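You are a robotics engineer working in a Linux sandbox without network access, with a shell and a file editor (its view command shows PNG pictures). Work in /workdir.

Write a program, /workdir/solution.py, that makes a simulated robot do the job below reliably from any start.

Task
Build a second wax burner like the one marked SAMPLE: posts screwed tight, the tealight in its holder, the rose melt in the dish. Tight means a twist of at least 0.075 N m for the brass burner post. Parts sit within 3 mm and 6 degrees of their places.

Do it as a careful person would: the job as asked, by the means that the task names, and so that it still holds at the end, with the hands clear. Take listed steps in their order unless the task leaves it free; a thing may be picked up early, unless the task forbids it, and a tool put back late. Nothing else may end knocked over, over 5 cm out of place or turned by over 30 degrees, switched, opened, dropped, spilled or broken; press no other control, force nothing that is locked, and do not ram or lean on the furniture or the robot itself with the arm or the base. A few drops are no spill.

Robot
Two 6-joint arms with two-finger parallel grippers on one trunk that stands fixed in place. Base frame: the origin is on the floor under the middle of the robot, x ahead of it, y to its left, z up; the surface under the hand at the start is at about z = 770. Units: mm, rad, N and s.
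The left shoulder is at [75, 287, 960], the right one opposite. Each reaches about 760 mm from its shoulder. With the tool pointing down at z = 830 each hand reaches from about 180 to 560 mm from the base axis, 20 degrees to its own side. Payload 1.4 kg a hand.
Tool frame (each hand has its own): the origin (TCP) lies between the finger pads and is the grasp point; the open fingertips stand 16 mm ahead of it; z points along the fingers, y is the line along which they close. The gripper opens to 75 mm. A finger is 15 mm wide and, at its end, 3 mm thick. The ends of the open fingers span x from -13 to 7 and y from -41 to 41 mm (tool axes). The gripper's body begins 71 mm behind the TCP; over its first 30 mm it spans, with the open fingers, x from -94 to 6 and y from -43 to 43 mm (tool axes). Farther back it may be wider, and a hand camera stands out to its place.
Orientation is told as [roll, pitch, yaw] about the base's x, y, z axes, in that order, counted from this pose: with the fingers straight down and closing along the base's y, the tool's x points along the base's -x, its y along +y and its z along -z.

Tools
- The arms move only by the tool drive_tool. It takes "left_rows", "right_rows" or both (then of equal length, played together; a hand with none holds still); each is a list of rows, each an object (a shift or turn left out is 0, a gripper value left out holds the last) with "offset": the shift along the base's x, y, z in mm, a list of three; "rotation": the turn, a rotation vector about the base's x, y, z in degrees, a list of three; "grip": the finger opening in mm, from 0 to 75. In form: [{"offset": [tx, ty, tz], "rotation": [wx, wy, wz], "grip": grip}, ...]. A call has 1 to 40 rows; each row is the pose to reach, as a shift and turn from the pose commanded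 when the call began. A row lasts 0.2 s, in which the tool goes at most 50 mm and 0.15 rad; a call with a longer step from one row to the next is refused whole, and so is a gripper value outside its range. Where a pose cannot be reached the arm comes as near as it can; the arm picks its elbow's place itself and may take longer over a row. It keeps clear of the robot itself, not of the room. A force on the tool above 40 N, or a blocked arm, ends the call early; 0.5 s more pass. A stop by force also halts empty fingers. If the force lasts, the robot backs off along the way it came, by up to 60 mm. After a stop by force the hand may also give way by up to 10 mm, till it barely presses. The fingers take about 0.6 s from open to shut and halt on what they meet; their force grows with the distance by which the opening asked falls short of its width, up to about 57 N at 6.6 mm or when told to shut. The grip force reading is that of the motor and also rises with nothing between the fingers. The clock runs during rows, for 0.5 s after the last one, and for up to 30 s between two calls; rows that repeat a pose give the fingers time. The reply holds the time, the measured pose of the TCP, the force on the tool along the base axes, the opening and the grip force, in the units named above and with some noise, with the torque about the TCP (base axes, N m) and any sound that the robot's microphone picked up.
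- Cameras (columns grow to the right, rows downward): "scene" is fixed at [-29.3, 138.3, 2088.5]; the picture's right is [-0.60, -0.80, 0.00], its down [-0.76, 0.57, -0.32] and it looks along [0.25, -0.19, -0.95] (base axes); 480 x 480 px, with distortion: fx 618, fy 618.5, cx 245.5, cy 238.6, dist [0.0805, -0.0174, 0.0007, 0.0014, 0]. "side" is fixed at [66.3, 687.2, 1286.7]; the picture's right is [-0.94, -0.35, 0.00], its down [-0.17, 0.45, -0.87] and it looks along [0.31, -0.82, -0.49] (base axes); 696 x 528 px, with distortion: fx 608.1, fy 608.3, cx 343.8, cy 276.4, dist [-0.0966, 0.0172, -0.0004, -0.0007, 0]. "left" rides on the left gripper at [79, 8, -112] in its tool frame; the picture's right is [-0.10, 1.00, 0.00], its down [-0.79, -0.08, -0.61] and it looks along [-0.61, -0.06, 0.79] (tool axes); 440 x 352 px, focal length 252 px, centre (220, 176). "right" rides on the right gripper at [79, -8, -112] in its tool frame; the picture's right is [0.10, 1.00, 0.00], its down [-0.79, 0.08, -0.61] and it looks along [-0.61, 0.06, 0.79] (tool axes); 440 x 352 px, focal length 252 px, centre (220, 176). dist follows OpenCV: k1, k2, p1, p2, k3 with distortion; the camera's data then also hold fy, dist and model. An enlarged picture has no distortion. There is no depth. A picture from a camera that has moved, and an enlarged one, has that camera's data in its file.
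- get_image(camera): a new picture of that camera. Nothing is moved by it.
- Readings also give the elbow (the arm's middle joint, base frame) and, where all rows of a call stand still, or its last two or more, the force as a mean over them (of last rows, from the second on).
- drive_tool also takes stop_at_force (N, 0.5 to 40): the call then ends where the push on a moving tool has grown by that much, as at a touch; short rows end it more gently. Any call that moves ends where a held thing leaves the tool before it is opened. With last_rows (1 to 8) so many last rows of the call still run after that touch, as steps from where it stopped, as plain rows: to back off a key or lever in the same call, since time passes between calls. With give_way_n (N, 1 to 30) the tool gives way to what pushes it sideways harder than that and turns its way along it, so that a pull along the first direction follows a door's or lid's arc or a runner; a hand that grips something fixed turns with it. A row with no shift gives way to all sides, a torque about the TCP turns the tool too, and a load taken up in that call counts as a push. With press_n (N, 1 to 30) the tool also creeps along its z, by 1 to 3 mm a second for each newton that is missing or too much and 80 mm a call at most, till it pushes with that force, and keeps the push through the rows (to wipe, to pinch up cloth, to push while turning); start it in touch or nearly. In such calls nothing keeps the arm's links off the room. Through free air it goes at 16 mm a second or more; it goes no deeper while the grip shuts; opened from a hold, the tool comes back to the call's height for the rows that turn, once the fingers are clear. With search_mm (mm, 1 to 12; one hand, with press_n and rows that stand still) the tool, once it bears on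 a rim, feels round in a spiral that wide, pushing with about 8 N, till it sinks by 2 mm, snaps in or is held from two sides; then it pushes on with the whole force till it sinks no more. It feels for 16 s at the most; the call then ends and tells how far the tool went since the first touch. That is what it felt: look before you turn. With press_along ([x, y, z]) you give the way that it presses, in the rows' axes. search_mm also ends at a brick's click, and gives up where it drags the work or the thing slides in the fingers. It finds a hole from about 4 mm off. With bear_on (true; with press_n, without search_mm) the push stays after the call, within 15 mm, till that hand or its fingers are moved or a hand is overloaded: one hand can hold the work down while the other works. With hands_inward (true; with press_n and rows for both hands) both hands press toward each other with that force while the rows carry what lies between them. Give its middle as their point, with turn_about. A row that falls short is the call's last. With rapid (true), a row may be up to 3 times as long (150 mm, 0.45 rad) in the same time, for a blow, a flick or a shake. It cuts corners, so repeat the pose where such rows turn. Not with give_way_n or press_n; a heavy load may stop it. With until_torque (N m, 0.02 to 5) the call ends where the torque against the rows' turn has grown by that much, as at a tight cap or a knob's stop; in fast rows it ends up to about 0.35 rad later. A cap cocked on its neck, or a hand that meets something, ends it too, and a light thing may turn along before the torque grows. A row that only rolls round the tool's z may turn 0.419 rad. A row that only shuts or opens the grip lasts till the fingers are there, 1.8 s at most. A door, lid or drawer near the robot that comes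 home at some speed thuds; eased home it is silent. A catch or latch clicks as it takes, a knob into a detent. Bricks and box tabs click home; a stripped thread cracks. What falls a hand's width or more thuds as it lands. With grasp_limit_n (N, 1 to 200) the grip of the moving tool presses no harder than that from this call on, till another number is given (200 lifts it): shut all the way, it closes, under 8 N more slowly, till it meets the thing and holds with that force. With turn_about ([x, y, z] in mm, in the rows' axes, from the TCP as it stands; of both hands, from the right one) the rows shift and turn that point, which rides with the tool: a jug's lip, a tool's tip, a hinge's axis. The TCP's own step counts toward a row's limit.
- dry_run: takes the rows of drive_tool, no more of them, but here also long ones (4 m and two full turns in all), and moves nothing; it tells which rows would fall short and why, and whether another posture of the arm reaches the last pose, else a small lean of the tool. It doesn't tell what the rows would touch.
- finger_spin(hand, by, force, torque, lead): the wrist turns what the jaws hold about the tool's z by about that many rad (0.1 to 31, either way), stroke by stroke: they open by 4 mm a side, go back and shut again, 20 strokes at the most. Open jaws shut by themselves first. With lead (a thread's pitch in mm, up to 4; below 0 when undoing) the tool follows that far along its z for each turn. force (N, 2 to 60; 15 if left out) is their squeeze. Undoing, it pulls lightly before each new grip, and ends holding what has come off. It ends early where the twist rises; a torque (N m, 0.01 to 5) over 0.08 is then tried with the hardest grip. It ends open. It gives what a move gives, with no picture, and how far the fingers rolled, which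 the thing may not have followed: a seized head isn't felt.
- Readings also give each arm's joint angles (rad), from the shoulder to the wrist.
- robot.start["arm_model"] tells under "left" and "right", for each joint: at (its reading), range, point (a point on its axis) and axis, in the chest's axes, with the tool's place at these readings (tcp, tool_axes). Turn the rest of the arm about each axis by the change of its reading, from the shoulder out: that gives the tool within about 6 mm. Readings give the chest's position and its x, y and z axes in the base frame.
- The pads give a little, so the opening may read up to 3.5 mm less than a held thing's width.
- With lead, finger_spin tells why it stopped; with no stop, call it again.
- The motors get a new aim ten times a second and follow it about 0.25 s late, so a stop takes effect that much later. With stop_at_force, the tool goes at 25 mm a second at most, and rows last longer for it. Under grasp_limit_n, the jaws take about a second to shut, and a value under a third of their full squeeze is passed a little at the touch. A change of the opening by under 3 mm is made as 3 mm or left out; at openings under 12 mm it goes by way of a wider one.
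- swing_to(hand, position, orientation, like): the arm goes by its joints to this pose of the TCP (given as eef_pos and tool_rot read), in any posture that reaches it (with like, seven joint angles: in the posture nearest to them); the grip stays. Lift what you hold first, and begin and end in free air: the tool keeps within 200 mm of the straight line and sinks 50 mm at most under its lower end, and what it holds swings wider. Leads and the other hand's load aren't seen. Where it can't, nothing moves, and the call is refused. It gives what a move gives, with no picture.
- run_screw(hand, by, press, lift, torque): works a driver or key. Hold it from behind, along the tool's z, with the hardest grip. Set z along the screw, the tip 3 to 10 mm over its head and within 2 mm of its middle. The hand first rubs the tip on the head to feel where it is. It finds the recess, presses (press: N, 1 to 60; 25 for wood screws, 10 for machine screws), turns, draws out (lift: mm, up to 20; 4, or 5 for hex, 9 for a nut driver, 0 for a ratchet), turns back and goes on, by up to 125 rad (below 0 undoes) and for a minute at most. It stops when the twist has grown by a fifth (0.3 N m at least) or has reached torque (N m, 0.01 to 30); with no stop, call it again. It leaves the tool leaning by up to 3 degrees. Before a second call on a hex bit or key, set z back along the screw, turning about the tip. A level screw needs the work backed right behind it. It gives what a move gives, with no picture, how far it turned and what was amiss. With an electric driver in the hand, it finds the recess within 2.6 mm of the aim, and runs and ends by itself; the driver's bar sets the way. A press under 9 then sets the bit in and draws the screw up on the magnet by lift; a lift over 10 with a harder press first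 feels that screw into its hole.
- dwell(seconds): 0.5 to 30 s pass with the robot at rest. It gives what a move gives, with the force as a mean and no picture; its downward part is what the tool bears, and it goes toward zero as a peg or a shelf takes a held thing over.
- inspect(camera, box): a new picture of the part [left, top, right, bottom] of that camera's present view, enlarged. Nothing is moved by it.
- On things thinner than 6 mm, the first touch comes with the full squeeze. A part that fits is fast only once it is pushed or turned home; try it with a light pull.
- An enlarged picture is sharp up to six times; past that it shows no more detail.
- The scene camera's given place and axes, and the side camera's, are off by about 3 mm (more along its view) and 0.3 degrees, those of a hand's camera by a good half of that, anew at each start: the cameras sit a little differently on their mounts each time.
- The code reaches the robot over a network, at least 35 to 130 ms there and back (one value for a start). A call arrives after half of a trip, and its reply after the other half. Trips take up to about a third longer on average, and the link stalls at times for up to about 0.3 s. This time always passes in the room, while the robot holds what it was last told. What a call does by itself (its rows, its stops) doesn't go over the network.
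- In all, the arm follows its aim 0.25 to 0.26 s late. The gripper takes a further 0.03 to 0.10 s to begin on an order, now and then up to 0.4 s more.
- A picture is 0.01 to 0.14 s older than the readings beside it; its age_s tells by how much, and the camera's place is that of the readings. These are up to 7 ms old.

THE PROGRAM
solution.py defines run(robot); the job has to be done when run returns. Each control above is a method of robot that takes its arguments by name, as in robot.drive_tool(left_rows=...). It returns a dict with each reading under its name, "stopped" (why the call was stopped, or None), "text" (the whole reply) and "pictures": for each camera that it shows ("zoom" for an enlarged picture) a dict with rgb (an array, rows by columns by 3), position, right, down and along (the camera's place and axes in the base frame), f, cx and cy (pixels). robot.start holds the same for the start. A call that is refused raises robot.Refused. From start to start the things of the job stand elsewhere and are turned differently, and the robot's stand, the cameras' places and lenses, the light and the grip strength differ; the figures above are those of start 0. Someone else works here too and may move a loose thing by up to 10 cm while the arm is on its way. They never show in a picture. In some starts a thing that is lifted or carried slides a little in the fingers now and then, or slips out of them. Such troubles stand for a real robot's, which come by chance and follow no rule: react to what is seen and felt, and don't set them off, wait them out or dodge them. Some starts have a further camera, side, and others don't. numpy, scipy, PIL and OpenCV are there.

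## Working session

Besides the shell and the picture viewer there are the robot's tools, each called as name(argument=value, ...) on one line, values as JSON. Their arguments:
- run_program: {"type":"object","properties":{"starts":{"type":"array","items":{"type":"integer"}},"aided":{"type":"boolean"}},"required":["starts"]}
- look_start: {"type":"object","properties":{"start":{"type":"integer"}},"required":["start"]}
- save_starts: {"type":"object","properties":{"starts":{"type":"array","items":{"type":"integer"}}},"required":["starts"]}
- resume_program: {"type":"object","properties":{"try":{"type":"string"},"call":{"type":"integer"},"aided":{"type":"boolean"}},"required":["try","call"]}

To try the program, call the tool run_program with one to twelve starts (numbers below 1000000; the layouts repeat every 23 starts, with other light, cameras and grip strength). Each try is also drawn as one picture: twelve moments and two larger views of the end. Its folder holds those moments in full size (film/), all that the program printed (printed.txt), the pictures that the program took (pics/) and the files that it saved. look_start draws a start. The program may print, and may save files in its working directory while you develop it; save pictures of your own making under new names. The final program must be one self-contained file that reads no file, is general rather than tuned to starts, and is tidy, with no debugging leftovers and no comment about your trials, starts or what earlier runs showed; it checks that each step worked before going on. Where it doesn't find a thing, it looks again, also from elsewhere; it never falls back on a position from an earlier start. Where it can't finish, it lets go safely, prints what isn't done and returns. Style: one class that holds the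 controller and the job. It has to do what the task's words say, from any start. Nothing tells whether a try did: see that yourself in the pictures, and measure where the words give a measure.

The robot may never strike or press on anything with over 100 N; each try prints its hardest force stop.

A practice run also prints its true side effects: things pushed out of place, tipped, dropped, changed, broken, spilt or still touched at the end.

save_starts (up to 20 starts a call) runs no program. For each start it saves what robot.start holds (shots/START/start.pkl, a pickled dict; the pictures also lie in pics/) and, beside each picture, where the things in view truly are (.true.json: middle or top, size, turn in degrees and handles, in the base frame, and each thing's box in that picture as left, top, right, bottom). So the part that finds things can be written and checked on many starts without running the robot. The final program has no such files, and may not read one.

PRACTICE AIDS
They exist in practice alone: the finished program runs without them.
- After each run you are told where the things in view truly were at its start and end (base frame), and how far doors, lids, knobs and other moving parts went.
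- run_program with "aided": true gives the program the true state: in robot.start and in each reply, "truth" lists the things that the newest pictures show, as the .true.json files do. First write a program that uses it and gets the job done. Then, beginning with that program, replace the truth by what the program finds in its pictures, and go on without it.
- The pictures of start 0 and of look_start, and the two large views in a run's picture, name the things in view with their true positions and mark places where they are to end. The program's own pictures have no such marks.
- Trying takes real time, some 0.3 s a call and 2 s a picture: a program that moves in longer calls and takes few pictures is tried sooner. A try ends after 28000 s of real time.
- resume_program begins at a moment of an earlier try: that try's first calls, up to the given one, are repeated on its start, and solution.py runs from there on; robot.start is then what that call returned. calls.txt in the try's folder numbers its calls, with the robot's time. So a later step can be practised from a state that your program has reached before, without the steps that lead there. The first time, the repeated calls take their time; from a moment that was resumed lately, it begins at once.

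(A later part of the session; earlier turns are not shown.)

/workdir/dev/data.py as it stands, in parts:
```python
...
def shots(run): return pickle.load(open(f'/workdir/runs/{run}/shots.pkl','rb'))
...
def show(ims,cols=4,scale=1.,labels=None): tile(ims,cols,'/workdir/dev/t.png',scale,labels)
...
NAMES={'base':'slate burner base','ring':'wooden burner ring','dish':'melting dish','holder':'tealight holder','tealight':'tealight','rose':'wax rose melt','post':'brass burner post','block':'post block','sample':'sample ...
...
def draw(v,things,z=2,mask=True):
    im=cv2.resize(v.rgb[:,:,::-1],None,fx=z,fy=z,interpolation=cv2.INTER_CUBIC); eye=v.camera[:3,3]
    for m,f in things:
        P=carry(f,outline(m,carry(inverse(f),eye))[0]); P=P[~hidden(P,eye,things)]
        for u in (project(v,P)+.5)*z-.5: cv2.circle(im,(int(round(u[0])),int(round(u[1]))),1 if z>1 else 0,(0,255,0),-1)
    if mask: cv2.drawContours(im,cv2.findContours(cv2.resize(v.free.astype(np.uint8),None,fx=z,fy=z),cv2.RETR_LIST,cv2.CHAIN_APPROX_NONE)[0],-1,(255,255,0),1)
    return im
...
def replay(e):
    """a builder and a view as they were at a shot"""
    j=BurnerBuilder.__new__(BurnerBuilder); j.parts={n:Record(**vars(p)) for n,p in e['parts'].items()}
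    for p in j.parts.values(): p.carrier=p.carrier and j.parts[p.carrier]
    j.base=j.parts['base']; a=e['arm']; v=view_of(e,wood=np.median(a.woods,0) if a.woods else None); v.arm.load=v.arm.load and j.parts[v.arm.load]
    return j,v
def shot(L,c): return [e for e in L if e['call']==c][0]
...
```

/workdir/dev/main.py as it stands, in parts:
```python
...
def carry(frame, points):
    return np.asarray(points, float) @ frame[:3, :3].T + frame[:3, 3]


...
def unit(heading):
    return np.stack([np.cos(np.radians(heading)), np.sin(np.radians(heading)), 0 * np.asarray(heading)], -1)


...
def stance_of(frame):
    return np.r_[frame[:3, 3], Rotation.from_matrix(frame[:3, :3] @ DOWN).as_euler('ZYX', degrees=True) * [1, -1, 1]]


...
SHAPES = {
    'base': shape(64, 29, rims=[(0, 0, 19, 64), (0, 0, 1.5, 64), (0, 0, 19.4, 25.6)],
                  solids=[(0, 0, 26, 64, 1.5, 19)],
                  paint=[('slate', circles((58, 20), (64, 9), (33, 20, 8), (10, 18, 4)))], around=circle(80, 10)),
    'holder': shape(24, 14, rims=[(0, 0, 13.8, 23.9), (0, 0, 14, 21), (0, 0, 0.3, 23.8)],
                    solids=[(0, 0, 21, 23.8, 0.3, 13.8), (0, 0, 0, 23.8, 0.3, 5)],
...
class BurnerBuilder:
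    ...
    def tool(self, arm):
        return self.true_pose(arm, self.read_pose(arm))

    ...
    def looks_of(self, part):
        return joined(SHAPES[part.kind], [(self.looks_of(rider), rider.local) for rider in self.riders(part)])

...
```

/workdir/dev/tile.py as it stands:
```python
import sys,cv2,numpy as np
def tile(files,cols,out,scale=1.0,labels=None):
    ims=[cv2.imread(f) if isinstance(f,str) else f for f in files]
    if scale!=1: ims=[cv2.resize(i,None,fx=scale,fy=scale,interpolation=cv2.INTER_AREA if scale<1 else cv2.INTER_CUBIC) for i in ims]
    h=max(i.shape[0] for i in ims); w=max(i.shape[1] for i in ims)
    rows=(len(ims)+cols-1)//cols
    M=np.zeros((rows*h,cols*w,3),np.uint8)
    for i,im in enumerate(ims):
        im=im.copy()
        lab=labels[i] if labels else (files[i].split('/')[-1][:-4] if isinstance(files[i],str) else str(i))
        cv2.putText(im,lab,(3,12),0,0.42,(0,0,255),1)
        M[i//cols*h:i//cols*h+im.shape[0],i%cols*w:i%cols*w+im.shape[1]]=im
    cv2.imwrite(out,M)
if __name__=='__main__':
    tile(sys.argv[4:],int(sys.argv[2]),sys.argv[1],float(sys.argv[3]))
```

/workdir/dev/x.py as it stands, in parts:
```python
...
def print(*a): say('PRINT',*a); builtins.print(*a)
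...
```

```bash
cd /workdir/dev; tail -3 ../runs/036_start257/log.txt | cut -c1-200; tail -3 ../runs/036_start270/log.txt | cut -c1-200; ./lg ../runs/036_start256 | sed 's/array//g' | grep -B14 -A3 '^747 !!!' | cut -c1-130
cat > t4.py <<'EOF'
from data import *
ims=[]
for run in ['033_start%d'%n for n in(230,240,241,245)]+['036_start%d'%n for n in(244,256,259,260,269,271,272,274)]:
    L=shots(run); H=[e for e in L if e['tag']=='held rose']
    c=[e for e in L if e['call']>H[0]['call'] and not e['arm'].load][0]['call']; h=[e for e in H if e['call']<c][-1]
    j,v=replay(h); hd=stance_of(v.tool); A=np.array([unit(hd[3]),unit(hd[3]+90),[0,0,1]])
    T=lambda e,k:np.array([t['centre'] for t in e['truth'] if t['name']==NAMES[k]][0])
    e=shot(L,c); P=v.tool@h['guess']
    est=carry(P,(0,0,17))-carry(j.parts['ring'].pose,(0,0,5.5)); tr=T(h,'rose')-T(h,'ring')
    print(run[-3:],'tilt %.0f'%hd[4],'est-true at stage',(A@(est-tr)).round(1),'end rose-dish',(A@(T(e,'rose')-T(e,'dish')))[:2].round(1),'rose-ring',(A@(T(e,'rose')-T(e,'ring')))[:2].round(1),'dish local',(A@(j.parts['dish'].pose-j.parts['ring'].pose)[:3,3])[:2].round(1),'true',(A@(T(e,'dish')-T(e,'ring')))[:2].round(1))
    s=[x for x in L if x['call']>=c and 'seat' in x]
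    if s and run[2]=='6': jj,vv=replay(s[0]); ims.append(draw(vv,[(SHAPES['rose'],s[0]['seat'][1])],1,False))
    elif run[2]=='6': jj,vv=replay(e); ims.append(draw(vv,[(jj.looks_of(jj.parts['ring']),jj.parts['ring'].pose)],1,False))
print([t for t in e['truth'] if t['name']==NAMES['rose']])
show(ims,4)
EOF
python3 t4.py
```

```text
  clasp 351 post 13.9
  . 353 l base Mz 0.06 0.80 0.80 0.80 [ 1.1  1.  -0. ] 64.8
  . 355 l base Mz 0.06 0.80 0.80 0.74 [0.4 1.1 0.1] 64.8
  left 2.5
  ~ 349 z869 [-0.1  0.6 -1.2] [0.2, 1.0, 0.9]
  clasp 350 post 14.1
 ~ 721 z889 [ 0.3 0.2 -0.3] [-2.5, -3.6, -1.2]
 . 722 r base Mz 0.01 0.79 0.79 0.65 [1.1 0.1 1.1] 17.3
 h 723 post 1 [33.7 0. 53.8] ax [-0.54 -0.01 -0.84] m0.71 lean 0.2 [ 0.6 1.2 -1.8] open 13.8
 ~ 728 z889 [ 0.1 -0.5 -0.3] [-0.7, 0.2, -1.6]
 ~ 730 z876 [ 0.1 0.1 -0.4] [-0.4, -0.1, -2]
 . 731 r base Mz 0.02 0.80 0.80 0.69 [1.1 0.1 1. ] 17.1
 h 732 post 1 [33.7 0. 53.1] ax [-0.53 -0.01 -0.85] m0.92 lean 1.5 [ 1.1 -0.1 -0.4] open 13.8
 ~ 733 z875 [ 0.1 -0.3 -1.1] [-0.6, -0.4, -1.4]
 stud 734 0.95
 ~ 736 z870 [0.4 0.4 0.3] [0, 0.3, -1.6]
 stud 738 0.00 sunk 5.3 aside 0.1 r -5.8 0.0
 ~ 742 z860 [0.2 1.2 1.1] [0.8, 0, -0.6]
743 1567s screw post 1 
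 . 746 r base Mz 0.02 0.75 0.75 0.80 [-0.4 1. 0.9] 17.2
747 !!! settle Trouble(the right hand is held up by something)
747 1584s mount_post 
747 1584s screw post 1 
 . 750 l base Mz -0.05 0.82 0.82 0.85 [0.5 0.9 1.1] 16.9
230 tilt 15 est-true at stage [ 4.5  0.4 -2.9] end rose-dish [0. 0.] rose-ring [ 2.2 -0.5] dish local [ 1.  -0.1] true [ 2.2 -0.5]
240 tilt 15 est-true at stage [-0.  -0.7  1.4] end rose-dish [-0.1  1.4] rose-ring [1.3 1.5] dish local [0.5 0.2] true [1.4 0.1]
241 tilt 15 est-true at stage [-1.   0.5  2.6] end rose-dish [-1.3 -1.5] rose-ring [ 0.7 -0.7] dish local [0.8 0.5] true [2.1 0.8]
245 tilt 35 est-true at stage [0.6 0.2 1.5] end rose-dish [1.2 1.6] rose-ring [1.4 0.2] dish local [-0.1 -0.5] true [ 0.2 -1.4]
244 tilt 16 est-true at stage [0.2 0.2 1.3] end rose-dish [0. 0.] rose-ring [ 0.8 -0.6] dish local [ 0.4 -0.2] true [ 0.8 -0.6]
256 tilt 15 est-true at stage [0.2 0.6 1.2] end rose-dish [-0.8 -0.6] rose-ring [-0.1 -1.4] dish local [ 0.3 -0.2] true [ 0.6 -0.8]
259 tilt 35 est-true at stage [-1.2  0.1  2.6] end rose-dish [ 2.1 -0.9] rose-ring [ 2.7 -1.7] dish local [ 0.5 -0.5] true [ 0.6 -0.8]
260 tilt 15 est-true at stage [-0.5  0.3  2.2] end rose-dish [2.2 0.5] rose-ring [2.2 0.5] dish local [ 0.4 -0.5] true [0. 0.]
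269 tilt 15 est-true at stage [ 0.1 -0.1  1.3] end rose-dish [ 0.3 -1.4] rose-ring [ 1.6 -1.1] dish local [ 0.6 -0.1] true [1.4 0.3]
271 tilt 25 est-true at stage [-0.3  0.9  1.1] end rose-dish [ 0.8 -0.7] rose-ring [ 0.1 -1.4] dish local [-0.4 -0.1] true [-0.7 -0.8]
272 tilt 25 est-true at stage [-1.4 -0.2  2.6] end rose-dish [ 1.4 -0. ] rose-ring [1.5 1.4] dish local [-0.4  1. ] true [0.  1.4]
274 tilt 15 est-true at stage [-1.1  0.3  2.1] end rose-dish [-1.4 -0. ] rose-ring [0. 0.] dish local [ 0.4 -0.2] true [1.4 0. ]
[{'name': 'wax rose melt', 'centre': [385.0, -51.0, 896.0], 'size': [33.0, 32.0, 34.0], 'yaw': 107.0, 'tilt': 0, 'foot_top_z': [879.0, 913.0]}]
```

View /workdir/dev/t.png

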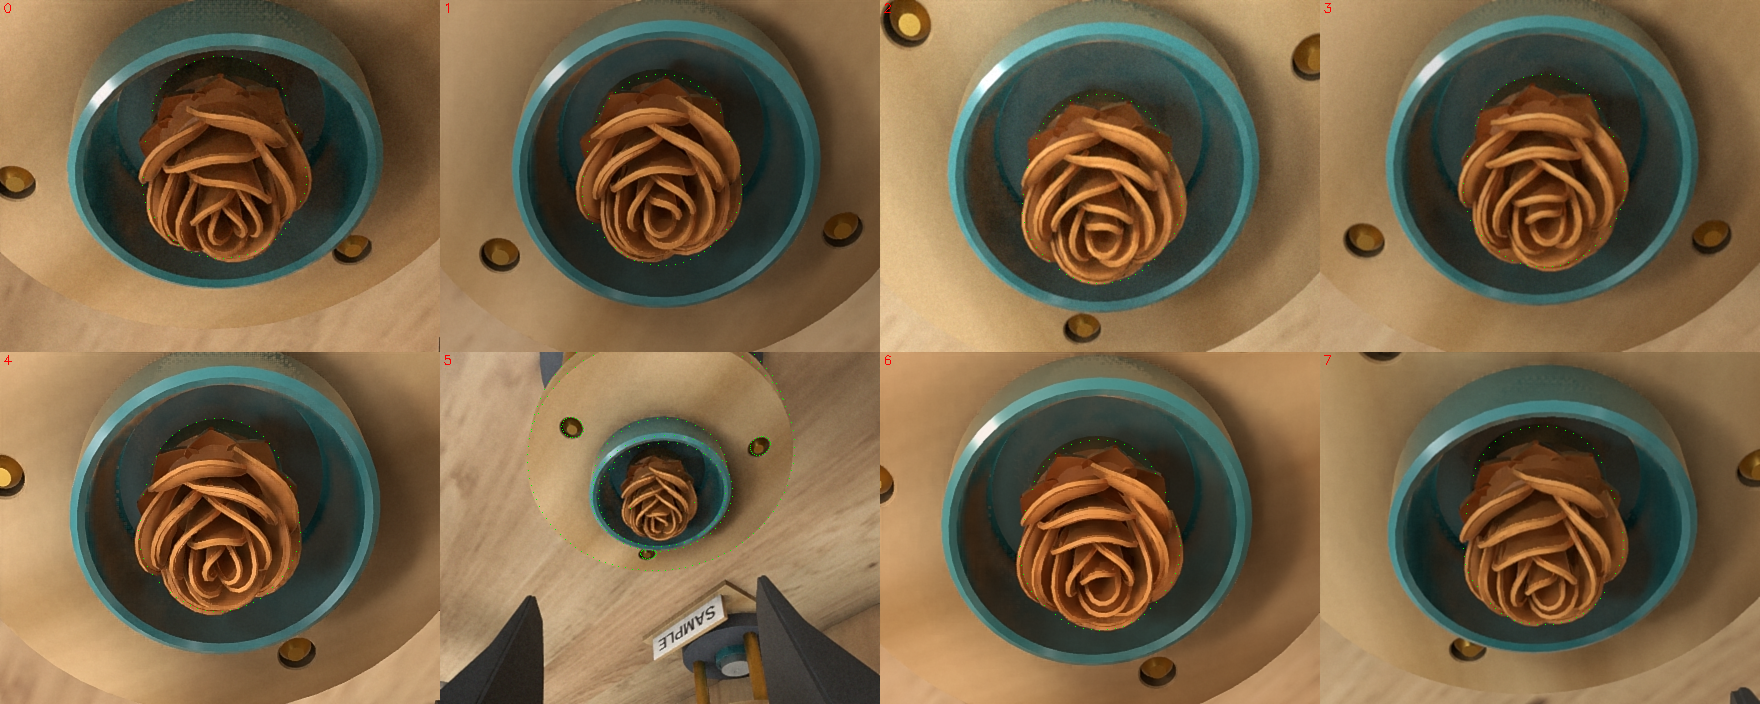

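```bash
cd /workdir; wc -l src/*; cat src/a_geometry.py src/b_vision.py
```

```text
   232 src/a_geometry.py
   401 src/b_vision.py
   316 src/c_motion.py
   308 src/d_finding.py
   232 src/e_planning.py
   422 src/f_job.py
  1911 total
"""Builds a wax burner like the sample: posts, tealight, ring, dish and rose melt.

Lengths are in mm. A pose is a 4 x 4 matrix. A stance is a hand's pose written as
(x, y, z, heading, tilt, bank), the angles in degrees; a positive tilt points the
fingers forward along the heading. A part's pose has its origin in the middle of its foot.
"""
from itertools import product
from types import SimpleNamespace as Record

import cv2
import numpy as np
from scipy.ndimage import binary_fill_holes
from scipy.optimize import least_squares
from scipy.sparse import coo_matrix
from scipy.sparse.csgraph import dijkstra
from scipy.spatial import cKDTree
from scipy.spatial.transform import Rotation

TABLE = 770.0
SIDES = {'left': 1, 'right': -1}
DOWN = np.diag([-1.0, 1.0, -1.0])


class Trouble(Exception):
    """A step that did not work out."""


# ---------------------------------------------------------------- poses

def pose(place=(0, 0, 0), turn=(0, 0, 0)):
    """The pose with this origin and this rotation vector or matrix."""
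    turn = np.asarray(turn, float)
    result = np.eye(4)
    result[:3, :3] = turn if turn.ndim == 2 else cv2.Rodrigues(turn)[0]
    result[:3, 3] = place
    return result


def upright(x, y, z=TABLE, yaw=0.0):
    return pose((x, y, z), (0, 0, np.radians(yaw)))


def lying(x, y, z, yaw, lean=90.0):
    """The pose of a part on its side, with its top toward the yaw."""
    return upright(x, y, z, yaw) @ pose(turn=(0, np.radians(lean), 0))


def levelled(frame, z):
    return upright(*frame[:2, 3], z, yaw_of(frame))


def inverse(frame):
    return pose(-frame[:3, :3].T @ frame[:3, 3], frame[:3, :3].T)


def carry(frame, points):
    return np.asarray(points, float) @ frame[:3, :3].T + frame[:3, 3]


def twist(frame):
    """A pose as six numbers: its origin and its rotation vector."""
    return np.r_[frame[:3, 3], Rotation.from_matrix(frame[:3, :3]).as_rotvec()]


def yaw_of(frame):
    return np.degrees(np.arctan2(frame[1, 0], frame[0, 0]))


def lean_of(frame):
    return np.degrees(np.arccos(np.clip(frame[2, 2], -1, 1)))


def wrap(angle, period=360):
    return (angle + period / 2) % period - period / 2


def unit(heading):
    return np.stack([np.cos(np.radians(heading)), np.sin(np.radians(heading)), 0 * np.asarray(heading)], -1)


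def gap(one, other):
    """The level distance between two poses."""
    return np.linalg.norm(one[:2, 3] - other[:2, 3])


def sighted_miss(eye, point, goal):
    """Where a point seems to lie from a goal if it is at the goal's height, and how that changes per mm of height."""
    ray = (point - eye) / (point[2] - eye[2])
    return point - goal - ray * (point - goal)[2], ray


def frames(stances):
    stances = np.asarray(stances, float)
    flat = stances.reshape(-1, 6)
    result = np.tile(np.eye(4), (len(flat), 1, 1))
    result[:, :3, :3] = Rotation.from_euler('ZYX', flat[:, 3:] * [1, -1, 1], degrees=True).as_matrix() @ DOWN
    result[:, :3, 3] = flat[:, :3]
    return result.reshape(stances.shape[:-1] + (4, 4))


def stance_of(frame):
    return np.r_[frame[:3, 3], Rotation.from_matrix(frame[:3, :3] @ DOWN).as_euler('ZYX', degrees=True) * [1, -1, 1]]


def shifted(stance, shift):
    return stance + np.r_[shift, 0, 0, 0]


def between(stances, step, turn):
    """Stances along the line through the given ones, at most so many mm and degrees apart."""
    result = []
    for one, other in zip(stances, stances[1:]):
        way = other - one
        count = int(max(np.linalg.norm(way[:3]) / step, np.linalg.norm(way[3:]) / turn)) + 1
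        result.extend(one + way * (i + 1) / count for i in range(count))
    return np.array(result)


def cheapest_way(places, costs, first, last, spacing):
    """The numbers of the places of a lattice along which the way costs least; None if all ways are barred."""
    pairs = cKDTree(places).query_pairs(1.8 * spacing, output_type='ndarray')
    pairs = pairs[np.isfinite(costs[pairs]).all(1)]
    weights = np.linalg.norm(places[pairs[:, 0]] - places[pairs[:, 1]], axis=1) * costs[pairs].sum(1)
    onward = dijkstra(coo_matrix((weights, pairs.T), (len(places),) * 2), False, last, True)[1]
    way = [first]
    while way[-1] not in (last, -9999):
        way.append(onward[way[-1]])
    return way if way[-1] == last else None


def sway(top, depth, radius):
    """Shifts that go round a small circle while they sink from a height to a depth."""
    rows = np.arange(30)
    return (np.interp(rows, (0, 5, 24, 29), (0, radius, radius, 0))[:, None] * unit(60.0 * rows)
            + np.outer(np.interp(rows, (0, 24), (top, -depth)), (0, 0, 1)))


# ---------------------------------------------------------------- the arm

UPPER_ARM, FOREARM, BEND, WRIST_LINK = 264.0, np.hypot(245, 60), np.arctan2(60, 245), 74.0
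WRIST = np.array([-44.0, 0.0, -166.3])
JOINT_LOW = np.array([-2.0, -1.5, 0.52, -1.52, -1.4, -2.03])
JOINT_HIGH = np.array([2.0, 2.0, 2.8, 1.52, 1.4, 2.03])


def solve_arm(side, tools):
    """Joint angles for tool poses (NaN out of reach), and balls (x, y, z, r) round the arm."""
    axes = tools[:, :3, :3]
    shoulder = np.array([60.0, 300.0 * side, 960.0])
    wrist = tools[:, :3, 3] + axes @ WRIST
    azimuth = np.arctan2(wrist[:, 1] - shoulder[1], wrist[:, 0] - shoulder[0])
    ahead, across = unit(np.degrees(azimuth)), unit(np.degrees(azimuth) + 90)
    sway = np.sum(axes[:, :, 2] * across, 1)
    link = axes[:, :, 2] - across * sway[:, None]
    link /= np.linalg.norm(link, axis=1, keepdims=True)
    outward = np.cross(link, across)
    knuckle = wrist - WRIST_LINK * link
    far, high = np.sum((knuckle - shoulder) * ahead, 1) - 20, knuckle[:, 2] - shoulder[2]
    span = np.hypot(far, high)
    with np.errstate(invalid='ignore'):
        upper = np.arctan2(high, far) + np.arccos((UPPER_ARM ** 2 + span ** 2 - FOREARM ** 2) / (2 * UPPER_ARM * span))
    fore = np.arctan2(high - UPPER_ARM * np.sin(upper), far - UPPER_ARM * np.cos(upper)) - BEND
    angles = np.c_[azimuth, np.pi / 2 - upper, upper - fore, fore - np.arctan2(link[:, 2], np.sum(link * ahead, 1)),
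                   np.arcsin(sway), np.arctan2(-np.sum(axes[:, :, 1] * outward, 1), -np.sum(axes[:, :, 0] * outward, 1))]
    elbow = shoulder + ahead * (20 + UPPER_ARM * np.cos(upper))[:, None] + np.outer(UPPER_ARM * np.sin(upper), [0, 0, 1])
    balls = [(knuckle + 18 * across, 36), (knuckle - 18 * across, 36), (wrist + 60 * outward, 39), (wrist, 34),
             ((wrist + knuckle) / 2 + 45 * outward, 30)]
    balls += [(knuckle + (elbow - knuckle) * share, 38) for share in (0.2, 0.4, 0.7)]
    return angles, np.stack([np.c_[middle, np.full(len(tools), radius)] for middle, radius in balls], 1)


def tool_at(side, angles):
    return (pose((60, 300 * side, 960), (0, 0, angles[0])) @ pose((20, 0, 0), (0, angles[1], 0))
            @ pose((0, 0, UPPER_ARM), (0, angles[2] - np.pi / 2, 0)) @ pose((245, 0, 60), (0, angles[3] - np.pi / 2, 0))
            @ pose((0, 0, -WRIST_LINK), (angles[4], 0, 0)) @ pose(turn=(0, 0, angles[5])) @ pose(WRIST, DOWN))


def sag(angles):
    """How far the joints give under the arm's own weight."""
    _, lift, elbow, pitch, sway, _ = angles.T
    none = 0 * lift
    return np.radians([none, 0.53 * np.sin(lift), none, 0.83 * np.sin(lift + elbow + pitch), -0.64 * np.sin(sway), none]).T


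def stand(side, errors):
    """An arm's errors are six joint offsets, then a shift and a lean of its shoulder; this gives the latter as a pose."""
    shoulder = np.array([60.0, 300.0 * side, 960.0])
    return pose(shoulder + errors[6:9], (*errors[9:], 0)) @ pose(-shoulder)


def true_tool(side, angles, errors):
    return stand(side, errors) @ tool_at(side, angles + errors[:6] + sag(angles))


# A finger is a flat web; for each depth along the tool's z: its back edge's x and its thickness.
WEB = [(16, -6, 3), (5, -15, 5), (-7, -26, 8), (-20, -37, 12), (-35, -50, 16), (-46, -72, 19), (-56, -94, 20),
       (-68, -94, 20)]


def finger_points(opening):
    return np.array([(x, side * (opening / 2 + out), z) for side in (1, -1) for z, back, thick in WEB
                     for x in np.linspace(6, back, 2 + (6 - back) // 18) for out in (0, thick)])


def hand_balls(opening):
    """Balls (x, y, z, r) in the tool's frame that stand for the fingers, the gripper and its camera."""
    body = [(x, y, -71, 0) for x in np.linspace(6, -94, 7) for y in np.linspace(-43, 43, 6)]
    body += [(x, y, -92, 20) for x in (-14, -74) for y in (-24, 24)] + [(-44, 0, -120, 34)]
    camera = [(x, y, z, 1) for x, z in ((88.5, -104.7), (69.5, -119.3), (103.1, -123.7), (84.1, -138.3)) for y in (-20, 0, 20)]
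    camera += [(48, 0, -122, 12), (22, 0, -126, 12)]
    fingers = finger_points(opening)
    return np.vstack([np.c_[fingers, np.zeros(len(fingers))], body, camera])


def prism(frame, top, radius=0.0, half=(0, 0), bottom=0.0):
    """An obstacle: an upright box with rounded sides, as a row of numbers."""
    return [*frame[:2, 3], np.radians(yaw_of(frame)), *half, radius, bottom, top]


def distances(balls, prisms):
    """For each set of balls, the least distance to any of the obstacles."""
    x, y, z, radius = np.moveaxis(balls.astype(np.float32), -1, 0)
    least = np.full(len(balls), 99.0)
    for px, py, yaw, half_x, half_y, rounding, bottom, top in np.array(prisms, np.float32):
        along = np.abs((x - px) * np.cos(yaw) + (y - py) * np.sin(yaw)) - half_x
        across = np.abs((y - py) * np.cos(yaw) - (x - px) * np.sin(yaw)) - half_y
        level = np.hypot(along.clip(0), across.clip(0)) + np.maximum(along, across).clip(None, 0) - rounding
        high = np.maximum(z - top, bottom - z)
        apart = np.hypot(level.clip(0), high.clip(0)) + np.maximum(level, high).clip(None, 0)
        least = np.minimum(least, (apart - radius).min(1))
    return least


# ---------------------------------------------------------------- the parts

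def shape(radius, height, rims=(), walls=(), lines=(), solids=(), paint=(), around=(), ragged=False, fuzz=0.12):
    """What a thing looks like, in its own frame.

    rims: circles (x, y, z, r); walls: upright cylinders (x, y, r, low, high); lines: pairs of points;
    solids: tubes (x, y, inner r, r, low, high) that hide what is behind them;
    paint: pairs of a tone and points that have it; around: points that lack the first tone;
    ragged: it is known by its rough silhouette, then by its round foot; fuzz: how far its seen radius may be off.
    """
    return Record(radius=radius, height=height, rims=list(rims), walls=list(walls), lines=list(lines),
                  solids=list(solids), paint=list(paint), around=np.array(around, float), ragged=ragged, fuzz=fuzz)


def circle(radius, z, count=12, x=0.0, y=0.0):
    return [x, y, z] + radius * unit(np.linspace(0, 360, count, endpoint=False))


def circles(*rings):
    return np.vstack([circle(*ring) for ring in rings])


def box(xs, ys, zs):
    return np.array(list(product(xs, ys, zs)), float)


def loop(*corners):
    return list(zip(corners, corners[1:] + corners[:1]))


def joined(model, additions):
    """A shape together with others, each given with its upright pose in the first one's frame."""
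    result = shape(**vars(model))
    for other, frame in additions:
        def moved(x, y):
            return carry(frame, (x, y, 0))[:2]

        lift = frame[2, 3]
        result.rims += [(*moved(x, y), z + lift, radius) for x, y, z, radius in other.rims if not other.ragged]
        result.walls += [(*moved(x, y), radius, low + lift, high + lift) for x, y, radius, low, high in other.walls]
        result.solids += [(*moved(x, y), *radii, low + lift, high + lift) for x, y, *radii, low, high in other.solids]
        result.paint += [(tone, carry(frame, points)) for tone, points in other.paint]
        result.height = max(result.height, other.height + lift)
    return result


# Mean and spread of (brightness, red over green, green over blue), as logarithms relative to the counter's wood.
TONES = {
    'slate': ((-0.55, -0.20, -0.29), (0.28, 0.06, 0.08)),
    'teal': ((-0.45, -0.80, -0.28), (0.45, 0.25, 0.12)),
    'white': ((0.15, -0.18, -0.23), (0.30, 0.06, 0.07)),
    'wax': ((-0.50, 0.29, 0.38), (0.40, 0.09, 0.14)),
    'brass': ((-0.55, 0.20, 0.70), (0.35, 0.08, 0.17)),
    'walnut': ((-0.60, 0.13, 0.03), (0.22, 0.05, 0.09)),
    'pale': ((0.05, 0.02, 0.09), (0.25, 0.05, 0.06)),
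}
STUDS = circle(46, 0, 3)[:, :2]
SHAPES = {
    'base': shape(64, 29, rims=[(0, 0, 19, 64), (0, 0, 1.5, 64), (0, 0, 19.4, 25.6)],
                  solids=[(0, 0, 26, 64, 1.5, 19)],
                  paint=[('slate', circles((58, 20), (64, 9), (33, 20, 8), (10, 18, 4)))], around=circle(80, 10)),
    'holder': shape(24, 14, rims=[(0, 0, 13.8, 23.9), (0, 0, 14, 21), (0, 0, 0.3, 23.8)],
                    solids=[(0, 0, 21, 23.8, 0.3, 13.8), (0, 0, 0, 23.8, 0.3, 5)],
                    paint=[('teal', circles((22, 14), (24, 7), (10, 14, 6)))], around=circles((33, 7), (30, 17))),
    'tealight': shape(19, 16, rims=[(0, 0, 16.1, 18.7), (0, 0, 0, 18.9)], walls=[(0, 0, 18.9, 2, 14)],
                      solids=[(0, 0, 0, 18.7, 0, 16)], fuzz=0.35,
                      paint=[('white', circles((14, 16), (7, 16, 6)))], around=circle(28, 18)),
    'post': shape(7.5, 96, rims=[(0, 0, 84.5, 7.5), (0, 0, 0.3, 7.5)], walls=[(0, 0, 7.5, 2, 83), (0, 0, 3.3, 86, 91)],
                  solids=[(0, 0, 0, 7.5, 0.3, 84.5), (0, 0, 0, 3.3, 84, 93)],
                  paint=[('brass', np.vstack([circle(7.5, z, 5) for z in range(5, 80, 14)]))], around=circle(5, -11, 5)),
    'post foot': shape(7.5, 12, rims=[(0, 0, 0.3, 7.5)], walls=[(0, 0, 7.5, 2, 12)], solids=[(0, 0, 0, 7.5, 0.3, 84.5)],
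                       paint=[('brass', circles((7.5, 3, 16), (7.5, 8, 16)))], around=circles((7.5, -3, 16), (7.5, -7, 16))),
    'ring': shape(60, 11, rims=[(0, 0, 11, 59.9), (0, 0, 0.3, 59.9), (0, 0, 11, 29.45), (0, 0, 0.3, 27.45)]
                  + [(x, y, 11, 4.3) for x, y in STUDS], solids=[(0, 0, 29.4, 59.9, 0.3, 11), (0, 0, 27.45, 59.9, 0.3, 9)],
                  paint=[('pale', circles((55, 11), (35, 11, 8)))]),
    'dish': shape(31.5, 24, rims=[(0, 0, 24, 31.25), (0, 0, 24, 28.15), (0, 0, 12.1, 30.9), (0, 0, 0, 22)],
                  solids=[(0, 0, 28.15, 30.9, 12.1, 24), (0, 0, 0, 22, 0, 4), (0, 0, 24, 26, 6, 12.1)],
                  paint=[('teal', circles((29.5, 24), (31, 16), (16, 24, 6)))], around=circle(41, 20)),
    'rose': shape(17, 34, rims=[(0, 0, 0, 14.5), (0, 0, 10, 15.8), (0, 0, 21, 16.4), (0, 0, 28, 13.2), (0, 0, 33.5, 6)],
                  solids=[(0, 0, 0, 13, 1, 26)], ragged=True, fuzz=0.6,
                  paint=[('wax', circles((14.3, 5, 8), (14.3, 18, 8), (8, 28, 6)))], around=circle(27, 18)),
    'rose foot': shape(14.5, 6, rims=[(0, 0, 0.2, 14.5)], walls=[(0, 0, 14.5, 1, 4)], fuzz=0.2,
                       solids=[(0, 0, 0, 14.4, 0.2, 5), (0, 0, 0, 15.8, 9, 26)]),
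< truncated lines 325-377 >
...for one, other in np.array(lines, float):
        length = np.linalg.norm(other - one)
        points.append(np.linspace(one, other, int(np.clip(length / 2.5, 5, 40))))
        ways.append(np.tile((other - one) / length, (len(points[-1]), 1)))
    points, ways = np.vstack(points), np.vstack(ways)
    if model.ragged:
        rays = (points - eye) @ np.linalg.svd([eye])[2].T
        outer = np.sort(cv2.convexHull(np.float32(rays[:, 1:] / rays[:, :1]) * 100, returnPoints=False).ravel())
        return points[outer], ways[outer]
    return points, ways


def hidden(points, eye, things):
    """Which points lie behind one of the things, each a shape and its pose."""
    result = np.zeros(points.shape[:-1], bool)
    for model, frame in things:
        local = carry(inverse(frame), points)
        ray = carry(inverse(frame), eye) - local
        rise = np.where(np.abs(ray[..., 2]) < 1e-6, 1e-6, ray[..., 2])
        for x, y, inner, outer, low, high in model.solids:
            ends = np.sort([(low + 0.15 - local[..., 2]) / rise, (high - 0.15 - local[..., 2]) / rise], 0).clip(0, 1)
            start, way = local[..., :2] - [x, y], ray[..., :2]
            nearest = np.clip(-np.sum(start * way, -1) / np.sum(way * way, -1), *ends)
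            spans = np.linalg.norm(start + np.stack([*ends, nearest])[..., None] * way, axis=-1)
            result |= (ends[1] > ends[0]) & (spans[2] < outer - 0.15) & (spans[:2].max(0) > inner + 0.15)
    return result


# ---------------------------------------------------------------- pictures

def project(view, points):
    """Array coordinates (column, row) of points given in the base frame."""
    local = carry(view.inward, points)
    return view.centre + view.focal * local[..., :2] / np.maximum(local[..., 2:], 1.0)


def sample(image, pixels):
    """An image's values at these array coordinates; zero outside."""
    count = pixels.size // 2
    rows = np.zeros((count // 1000 + 1, 1000, 2), np.float32)
    rows.reshape(-1, 2)[:count] = pixels.reshape(-1, 2)
    values = cv2.remap(image, rows, None, cv2.INTER_LINEAR)
    return values.reshape(rows.size // 2, -1)[:count].reshape(pixels.shape[:-1] + image.shape[2:])


def make_view(picture, camera, tool, opening):
    """A picture with its camera's pose, its tones, and the pixels that the fingers leave free."""
    colours = cv2.GaussianBlur(picture['rgb'].astype(np.float32) / 255, (0, 0), 0.7)
    view = Record(lab=cv2.cvtColor(colours, cv2.COLOR_RGB2LAB), camera=camera, inward=inverse(camera),
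                  focal=picture['f'], centre=np.array([picture['cx'], picture['cy']]) - 0.5,
                  free=np.zeros(colours.shape[:2], np.float32), tones={})
    view.free[2:-2, 2:-2] = 1
    pieces = [[(x, side * (opening / 2 + out), z + 1.5) for z, back, thick in pair for x in (8, back - 2)
               for out in (-1.5, thick + 3)] for side in (1, -1) for pair in zip(WEB, WEB[1:])]
    for piece in pieces + [list(product((8, -94), (-55, 55), (-54, -90)))]:
        cv2.fillConvexPoly(view.free, cv2.convexHull(project(view, carry(tool, piece)).astype(np.int32)), 0)
    view.logs = np.log(colours + 0.03) @ np.float32([[0.3, 1, 0], [0.5, -1, 1], [0.2, 0, -1]])
    return view


def without(view, things):
    """A copy of a view in which some things, each a shape and its pose, are blanked out."""
    view = Record(**{**vars(view), 'free': view.free.copy(), 'tones': {}})
    for model, frame in things:
        points = carry(frame, circles((model.radius + 2, 0), (model.radius + 2, model.height)))
        if carry(view.inward, points)[:, 2].min() > 20:
            cv2.fillConvexPoly(view.free, cv2.convexHull(project(view, points).astype(np.int32)), 0)
    return view


def wood_tone(view):
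    logs = view.logs[view.free > 0]
    woody = (logs[:, 1] > 0.08) & (logs[:, 2] > 0.08)
    return np.median(logs[woody] if woody.any() else logs, 0)


def toned(view, tone):
    """How much each pixel has this tone, from 0 to 1."""
    if tone not in view.tones:
        mean, spread = np.float32(TONES[tone])
        view.tones[tone] = view.free / (1 + (np.sum(((view.logs - view.wood - mean) / spread) ** 2, -1) / 4) ** 3)
    return view.tones[tone]


def pixels_per_mm(view, frame):
    return view.focal / max(carry(view.inward, frame[:3, 3])[2], 50)


def contrasts(view, model, frame):
    """The image in which to look for a shape's edges."""
    if not model.ragged:
        return view.lab
    brush = cv2.getStructuringElement(cv2.MORPH_ELLIPSE, (2 * int(2 * pixels_per_mm(view, frame)) + 1,) * 2)
    blob = cv2.morphologyEx(np.uint8(toned(view, model.paint[0][0]) > 0.25), cv2.MORPH_CLOSE, brush)
    return cv2.GaussianBlur(np.dstack([20 * binary_fill_holes(blob).astype(np.float32)] * 3), (0, 0), 1)


def edge_normals(view, points, ways):
    pixels = project(view, points)
    along = project(view, points + 0.1 * ways) - pixels
    return pixels, along[..., ::-1] * [1, -1] / (np.linalg.norm(along, axis=-1, keepdims=True) + 1e-9)


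def paint_scores(view, model, frame, shifts, others=()):
    """For each shift of a shape, how well the picture's tones bear it out, from 0 to 1."""
    def share(tone, points, covers):
        """The share of the points in view that have the tone; a few unseen ones count against it."""
        points = carry(frame, points)
        points = points[~hidden(points, view.camera[:3, 3], covers)]
        if not len(points):
            return np.full(len(shifts), 0.5)
        pixels = project(view, points + shifts[:, None])
        return sample(toned(view, tone), pixels).mean(1) / sample(view.free, pixels).mean(1).clip(0.6)

    score = np.mean([share(tone, points, [(model, frame), *others]) for tone, points in model.paint], 0)
    return score * (1 - share(model.paint[0][0], model.around, [(model, frame)])) ** 2 if len(model.around) else score


def edge_scores(view, model, frame, shifts, slack, others=()):
    """For each shift of a shape, how well the picture's edges bear it out, from 0 to 1."""
    eye = view.camera[:3, 3]
    points, ways = outline(model, carry(inverse(frame), eye))
    points, ways = carry(frame, points), ways @ frame[:3, :3].T
    shown = ~hidden(points, eye, [(model, frame)])
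    points = points[shown] + shifts[:, None]
    pixels, normals = edge_normals(view, points, ways[shown])
    blur = max(0.6, slack * pixels_per_mm(view, frame))
    soft = cv2.GaussianBlur(contrasts(view, model, frame), (0, 0), blur)
    strength = np.linalg.norm(sample(soft, pixels + blur * normals) - sample(soft, pixels - blur * normals), axis=-1)
    shown = (sample(view.free, pixels) > 0.99) & ~hidden(points, eye, others)
    return np.mean(np.where(shown, strength / (strength + 8), 0.12), 1)


def grid(half_x, half_y, step):
    xs, ys = (step * np.arange(-round(half / step), round(half / step) + 1) for half in (half_x, half_y))
    return np.array([(x, y, 0) for x in xs for y in ys], float)


def likely_poses(view, model, guesses, shifts, others=(), count=3):
    """The poses, among all shifts of all guesses, at which a shape is most likely; the best come first."""
    scores = np.array([paint_scores(view, model, guess, shifts, others) for guess in guesses])
    if model.paint[0][0] == 'pale':
        tops = shape(0, 0, rims=[rim for rim in model.rims if rim[:3] == (0, 0, 11)])
        scores = np.sqrt(scores) * 1.6 * np.array([edge_scores(view, tops, guess, shifts, 1.6, others) for guess in guesses])
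    places = np.array([guess[:3, 3] + shifts for guess in guesses])
    result = []
    while len(result) < count and scores.max() > 0.3:
        which, shift = np.unravel_index(np.argmax(scores), scores.shape)
        result.append(pose(shifts[shift]) @ guesses[which])
        scores[np.linalg.norm(places - places[which, shift], axis=2) < max(15, model.radius / 2)] = 0
    return result


def slide(view, model, frame, shifts, others=()):
    """The pose shifted to where the picture's edges and tones bear a shape out best."""
    scores = edge_scores(view, model, frame, shifts, 0.9, others) * (0.3 + paint_scores(view, model, frame, shifts, others))
    return pose(shifts[np.argmax(scores)]) @ frame


def turn_to_marks(view, marks, frame, others=()):
    """The pose turned so that its three marks (studs, posts or holes) lie where the picture shows them."""
    shifts = circle(46, 0, 360) @ frame[:3, :3].T
    total = sum(np.roll(paint_scores(view, mark, frame, shifts, others) / 2 if mark.paint else 0 * shifts[:, 0], -120 * i)
                + np.roll(edge_scores(view, mark, frame, shifts, 0.5, others), -120 * i) for i, mark in enumerate(marks))
    turns = np.arange(-60, 61)
    return frame @ upright(0, 0, 0, turns[np.argmax(total[turns] * (1 - np.abs(turns) / 2000))])


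def fit(view, model, guess, spread, others=(), reach=2.5):
    """Moves a shape from its guessed pose onto the picture's edges.

    spread: how far the guess may be off along and about its own axes (mm, degrees).
    Gives the pose, the share of the edge points in view that match, and the share that is in view.
    """
    stiffness = np.diag(1 / np.r_[spread[:3], np.radians(spread[3:]), model.fuzz / max(model.radius, 1)] ** 2)
    frame, swell, scale, eye = guess, 0.0, pixels_per_mm(view, guess), view.camera[:3, 3]
    image, least = contrasts(view, model, guess), max(1.5, (2.5 if model.ragged else 0.6) * scale)

    def placed(points, step):
        return carry(frame @ pose(step[:3], step[3:6]), points * (1 + (swell + step[6]) * np.array([1, 1, 0])))

    for width in np.geomspace(max(reach * scale, least), least, 6):
        points, ways = outline(model, carry(inverse(frame), eye))
        world = carry(frame, points)
        pixels, normals = edge_normals(view, placed(points, np.zeros(7)), ways @ frame[:3, :3].T)
        facing = ~hidden(world, eye, [(model, frame)])
        shown = facing & (sample(view.free, pixels) > 0.99) & ~hidden(world, eye, others)
        if shown.sum() < 10:
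            return Record(pose=guess, match=0.0, shown=0.0, doubt=np.eye(6))
        points, normals = points[shown], normals[shown]
        found, trust = seek_edges(image, pixels[shown], normals, width)
        for noise in np.maximum(width / np.array([2, 3, 5, 7]), least / 5):
            misses = np.array([np.sum((project(view, placed(points, step)) - found) * normals, 1)
                               for step in 1e-4 * np.eye(8, 7, -1)])
            slopes, miss = (misses[1:] - misses[0]) / 1e-4, misses[0]
            weighed = slopes * trust / (noise ** 2 + miss ** 2) / 4
            step = np.linalg.solve(weighed @ slopes.T + stiffness,
                                   -weighed @ miss - stiffness @ np.r_[twist(inverse(guess) @ frame), swell])
            frame, swell = frame @ pose(step[:3], step[3:6]), swell + step[6]
    stiffness[:6] /= 1000
    if model.ragged:
        foot = fit(view, SHAPES['rose foot'], frame, spread, others, 2)
        frame = foot.pose if foot.match > 0.6 and foot.shown > 0.5 else frame
    return Record(pose=frame, match=np.mean(trust * (np.abs(miss) < 0.45 * least)), shown=shown.sum() / facing.sum(),
                  doubt=np.linalg.inv(weighed @ slopes.T + stiffness)[:6, :6])


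def seek_edges(image, pixels, normals, width):
    """For each point the best edge within so many pixels along its normal, and how far to trust it."""
    offsets, blur = np.linspace(-width, width, 25), max(0.7, width / 8)
    spots = pixels[:, None] + normals[:, None] * offsets[:, None]
    across, along = blur * normals[:, None], normals[:, None, ::-1] * [blur, -blur]
    change = sum(side * sample(image, spots + side * across + step * along) for side in (1, -1) for step in (-1.5, 0, 1.5))
    profile = np.linalg.norm(change, axis=2) / 3
    middle = profile[:, 1:-1]
    merit = (middle >= profile[:, :-2]) * (middle > profile[:, 2:]) * middle / (middle + 8)
    best = np.argmax(merit * np.exp(-0.7 * (offsets[1:-1] / width) ** 2), 1)
    before, peak, after = (profile[np.arange(len(best)), best + i] for i in range(3))
    shift = offsets[best + 1] + width / 24 * ((before - after) / np.minimum(before - 2 * peak + after, -1e-6)).clip(-1, 1)
    return pixels + normals * shift[:, None], np.clip(peak / 5, 0, 1) ** 2 * (merit.max(1) > 0)


def examine(view, model, guesses, shifts, spread, others=(), marks=None):
    """Finds a shape in a view; gives the best fit with a score from 0 to 1, or None."""
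    best = None
    for frame in likely_poses(view, model, guesses, shifts, others):
        ray = frame[:3, 3] - view.camera[:3, 3]
        depths = np.outer(np.arange(-(spread[2] // 5), spread[2] // 5 + 1), 10 * ray / np.linalg.norm(ray))
        frame = slide(view, model, frame, np.vstack([grid(12, 12, 1.5) + depth for depth in depths]), others)
        if marks:
            frame = fit(view, model, frame, [*spread[:5], 0.1], others, 2.5 + spread[3] / 2).pose
            frame = turn_to_marks(view, marks, frame, others)
        seen = fit(view, model, frame, spread, others, 2.5 + (0 if marks else spread[5] / 2))
        seen.score = seen.match * painted(view, model, seen.pose, others) * min(1, seen.shown / 0.4)
        if best is None or seen.score > best.score:
            best = seen
    return best


def painted(view, model, frame, others):
    return min(1, paint_scores(view, model, frame, np.zeros((1, 3)), others)[0] / 0.45)


def place_freely(sights, model, middle, steepest):
    """The poses near a point, at any lean, that views from different sides bear out; the best come first.

    sights: pairs of a view and the things that may hide the shape in it.
    """
    step, shifts = np.degrees(8 / max(model.radius, model.height / 2)), box(*[np.arange(-9, 10, 3)] * 3)
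    ranked = []
    for lean in np.linspace(0, steepest, int(steepest / step) + 2):
        for way in np.linspace(0, 360, int(360 * np.sin(np.radians(lean)) / step) + 1, endpoint=False):
            frame = pose(middle, np.radians(lean) * unit(way)) @ pose((0, 0, -model.height / 2))
            scores = np.prod([0.3 + paint_scores(view, model, frame, shifts, others) for view, others in sights], 0)
            likely = shifts[np.argsort(-scores)[:len(shifts) if model.paint[0][0] == 'pale' else 40]]
            scores = np.prod([edge_scores(view, model, frame, likely, 1.8) for view, _ in sights], 0) * -np.sort(-scores)[:len(likely)]
            ranked.append((scores.max(), pose(likely[np.argmax(scores)]) @ frame))
    results = []
    for _, frame in sorted(ranked, key=lambda pair: -pair[0])[:8]:
        for view, others in sights * 3:
            frame = fit(view, model, frame, (3, 3, 3, 5, 5, 0.01), others, 3).pose
        fits = [(fit(view, model, frame, (0.4, 0.4, 0.4, 0.5, 0.5, 0.01), others, 1), view, others) for view, others in sights]
        results.append((frame, np.mean([seen.match * painted(view, model, frame, others) for seen, view, others in fits])))
    return [frame for frame, score in sorted(results, key=lambda pair: -pair[1]) if score > 0.45]
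```

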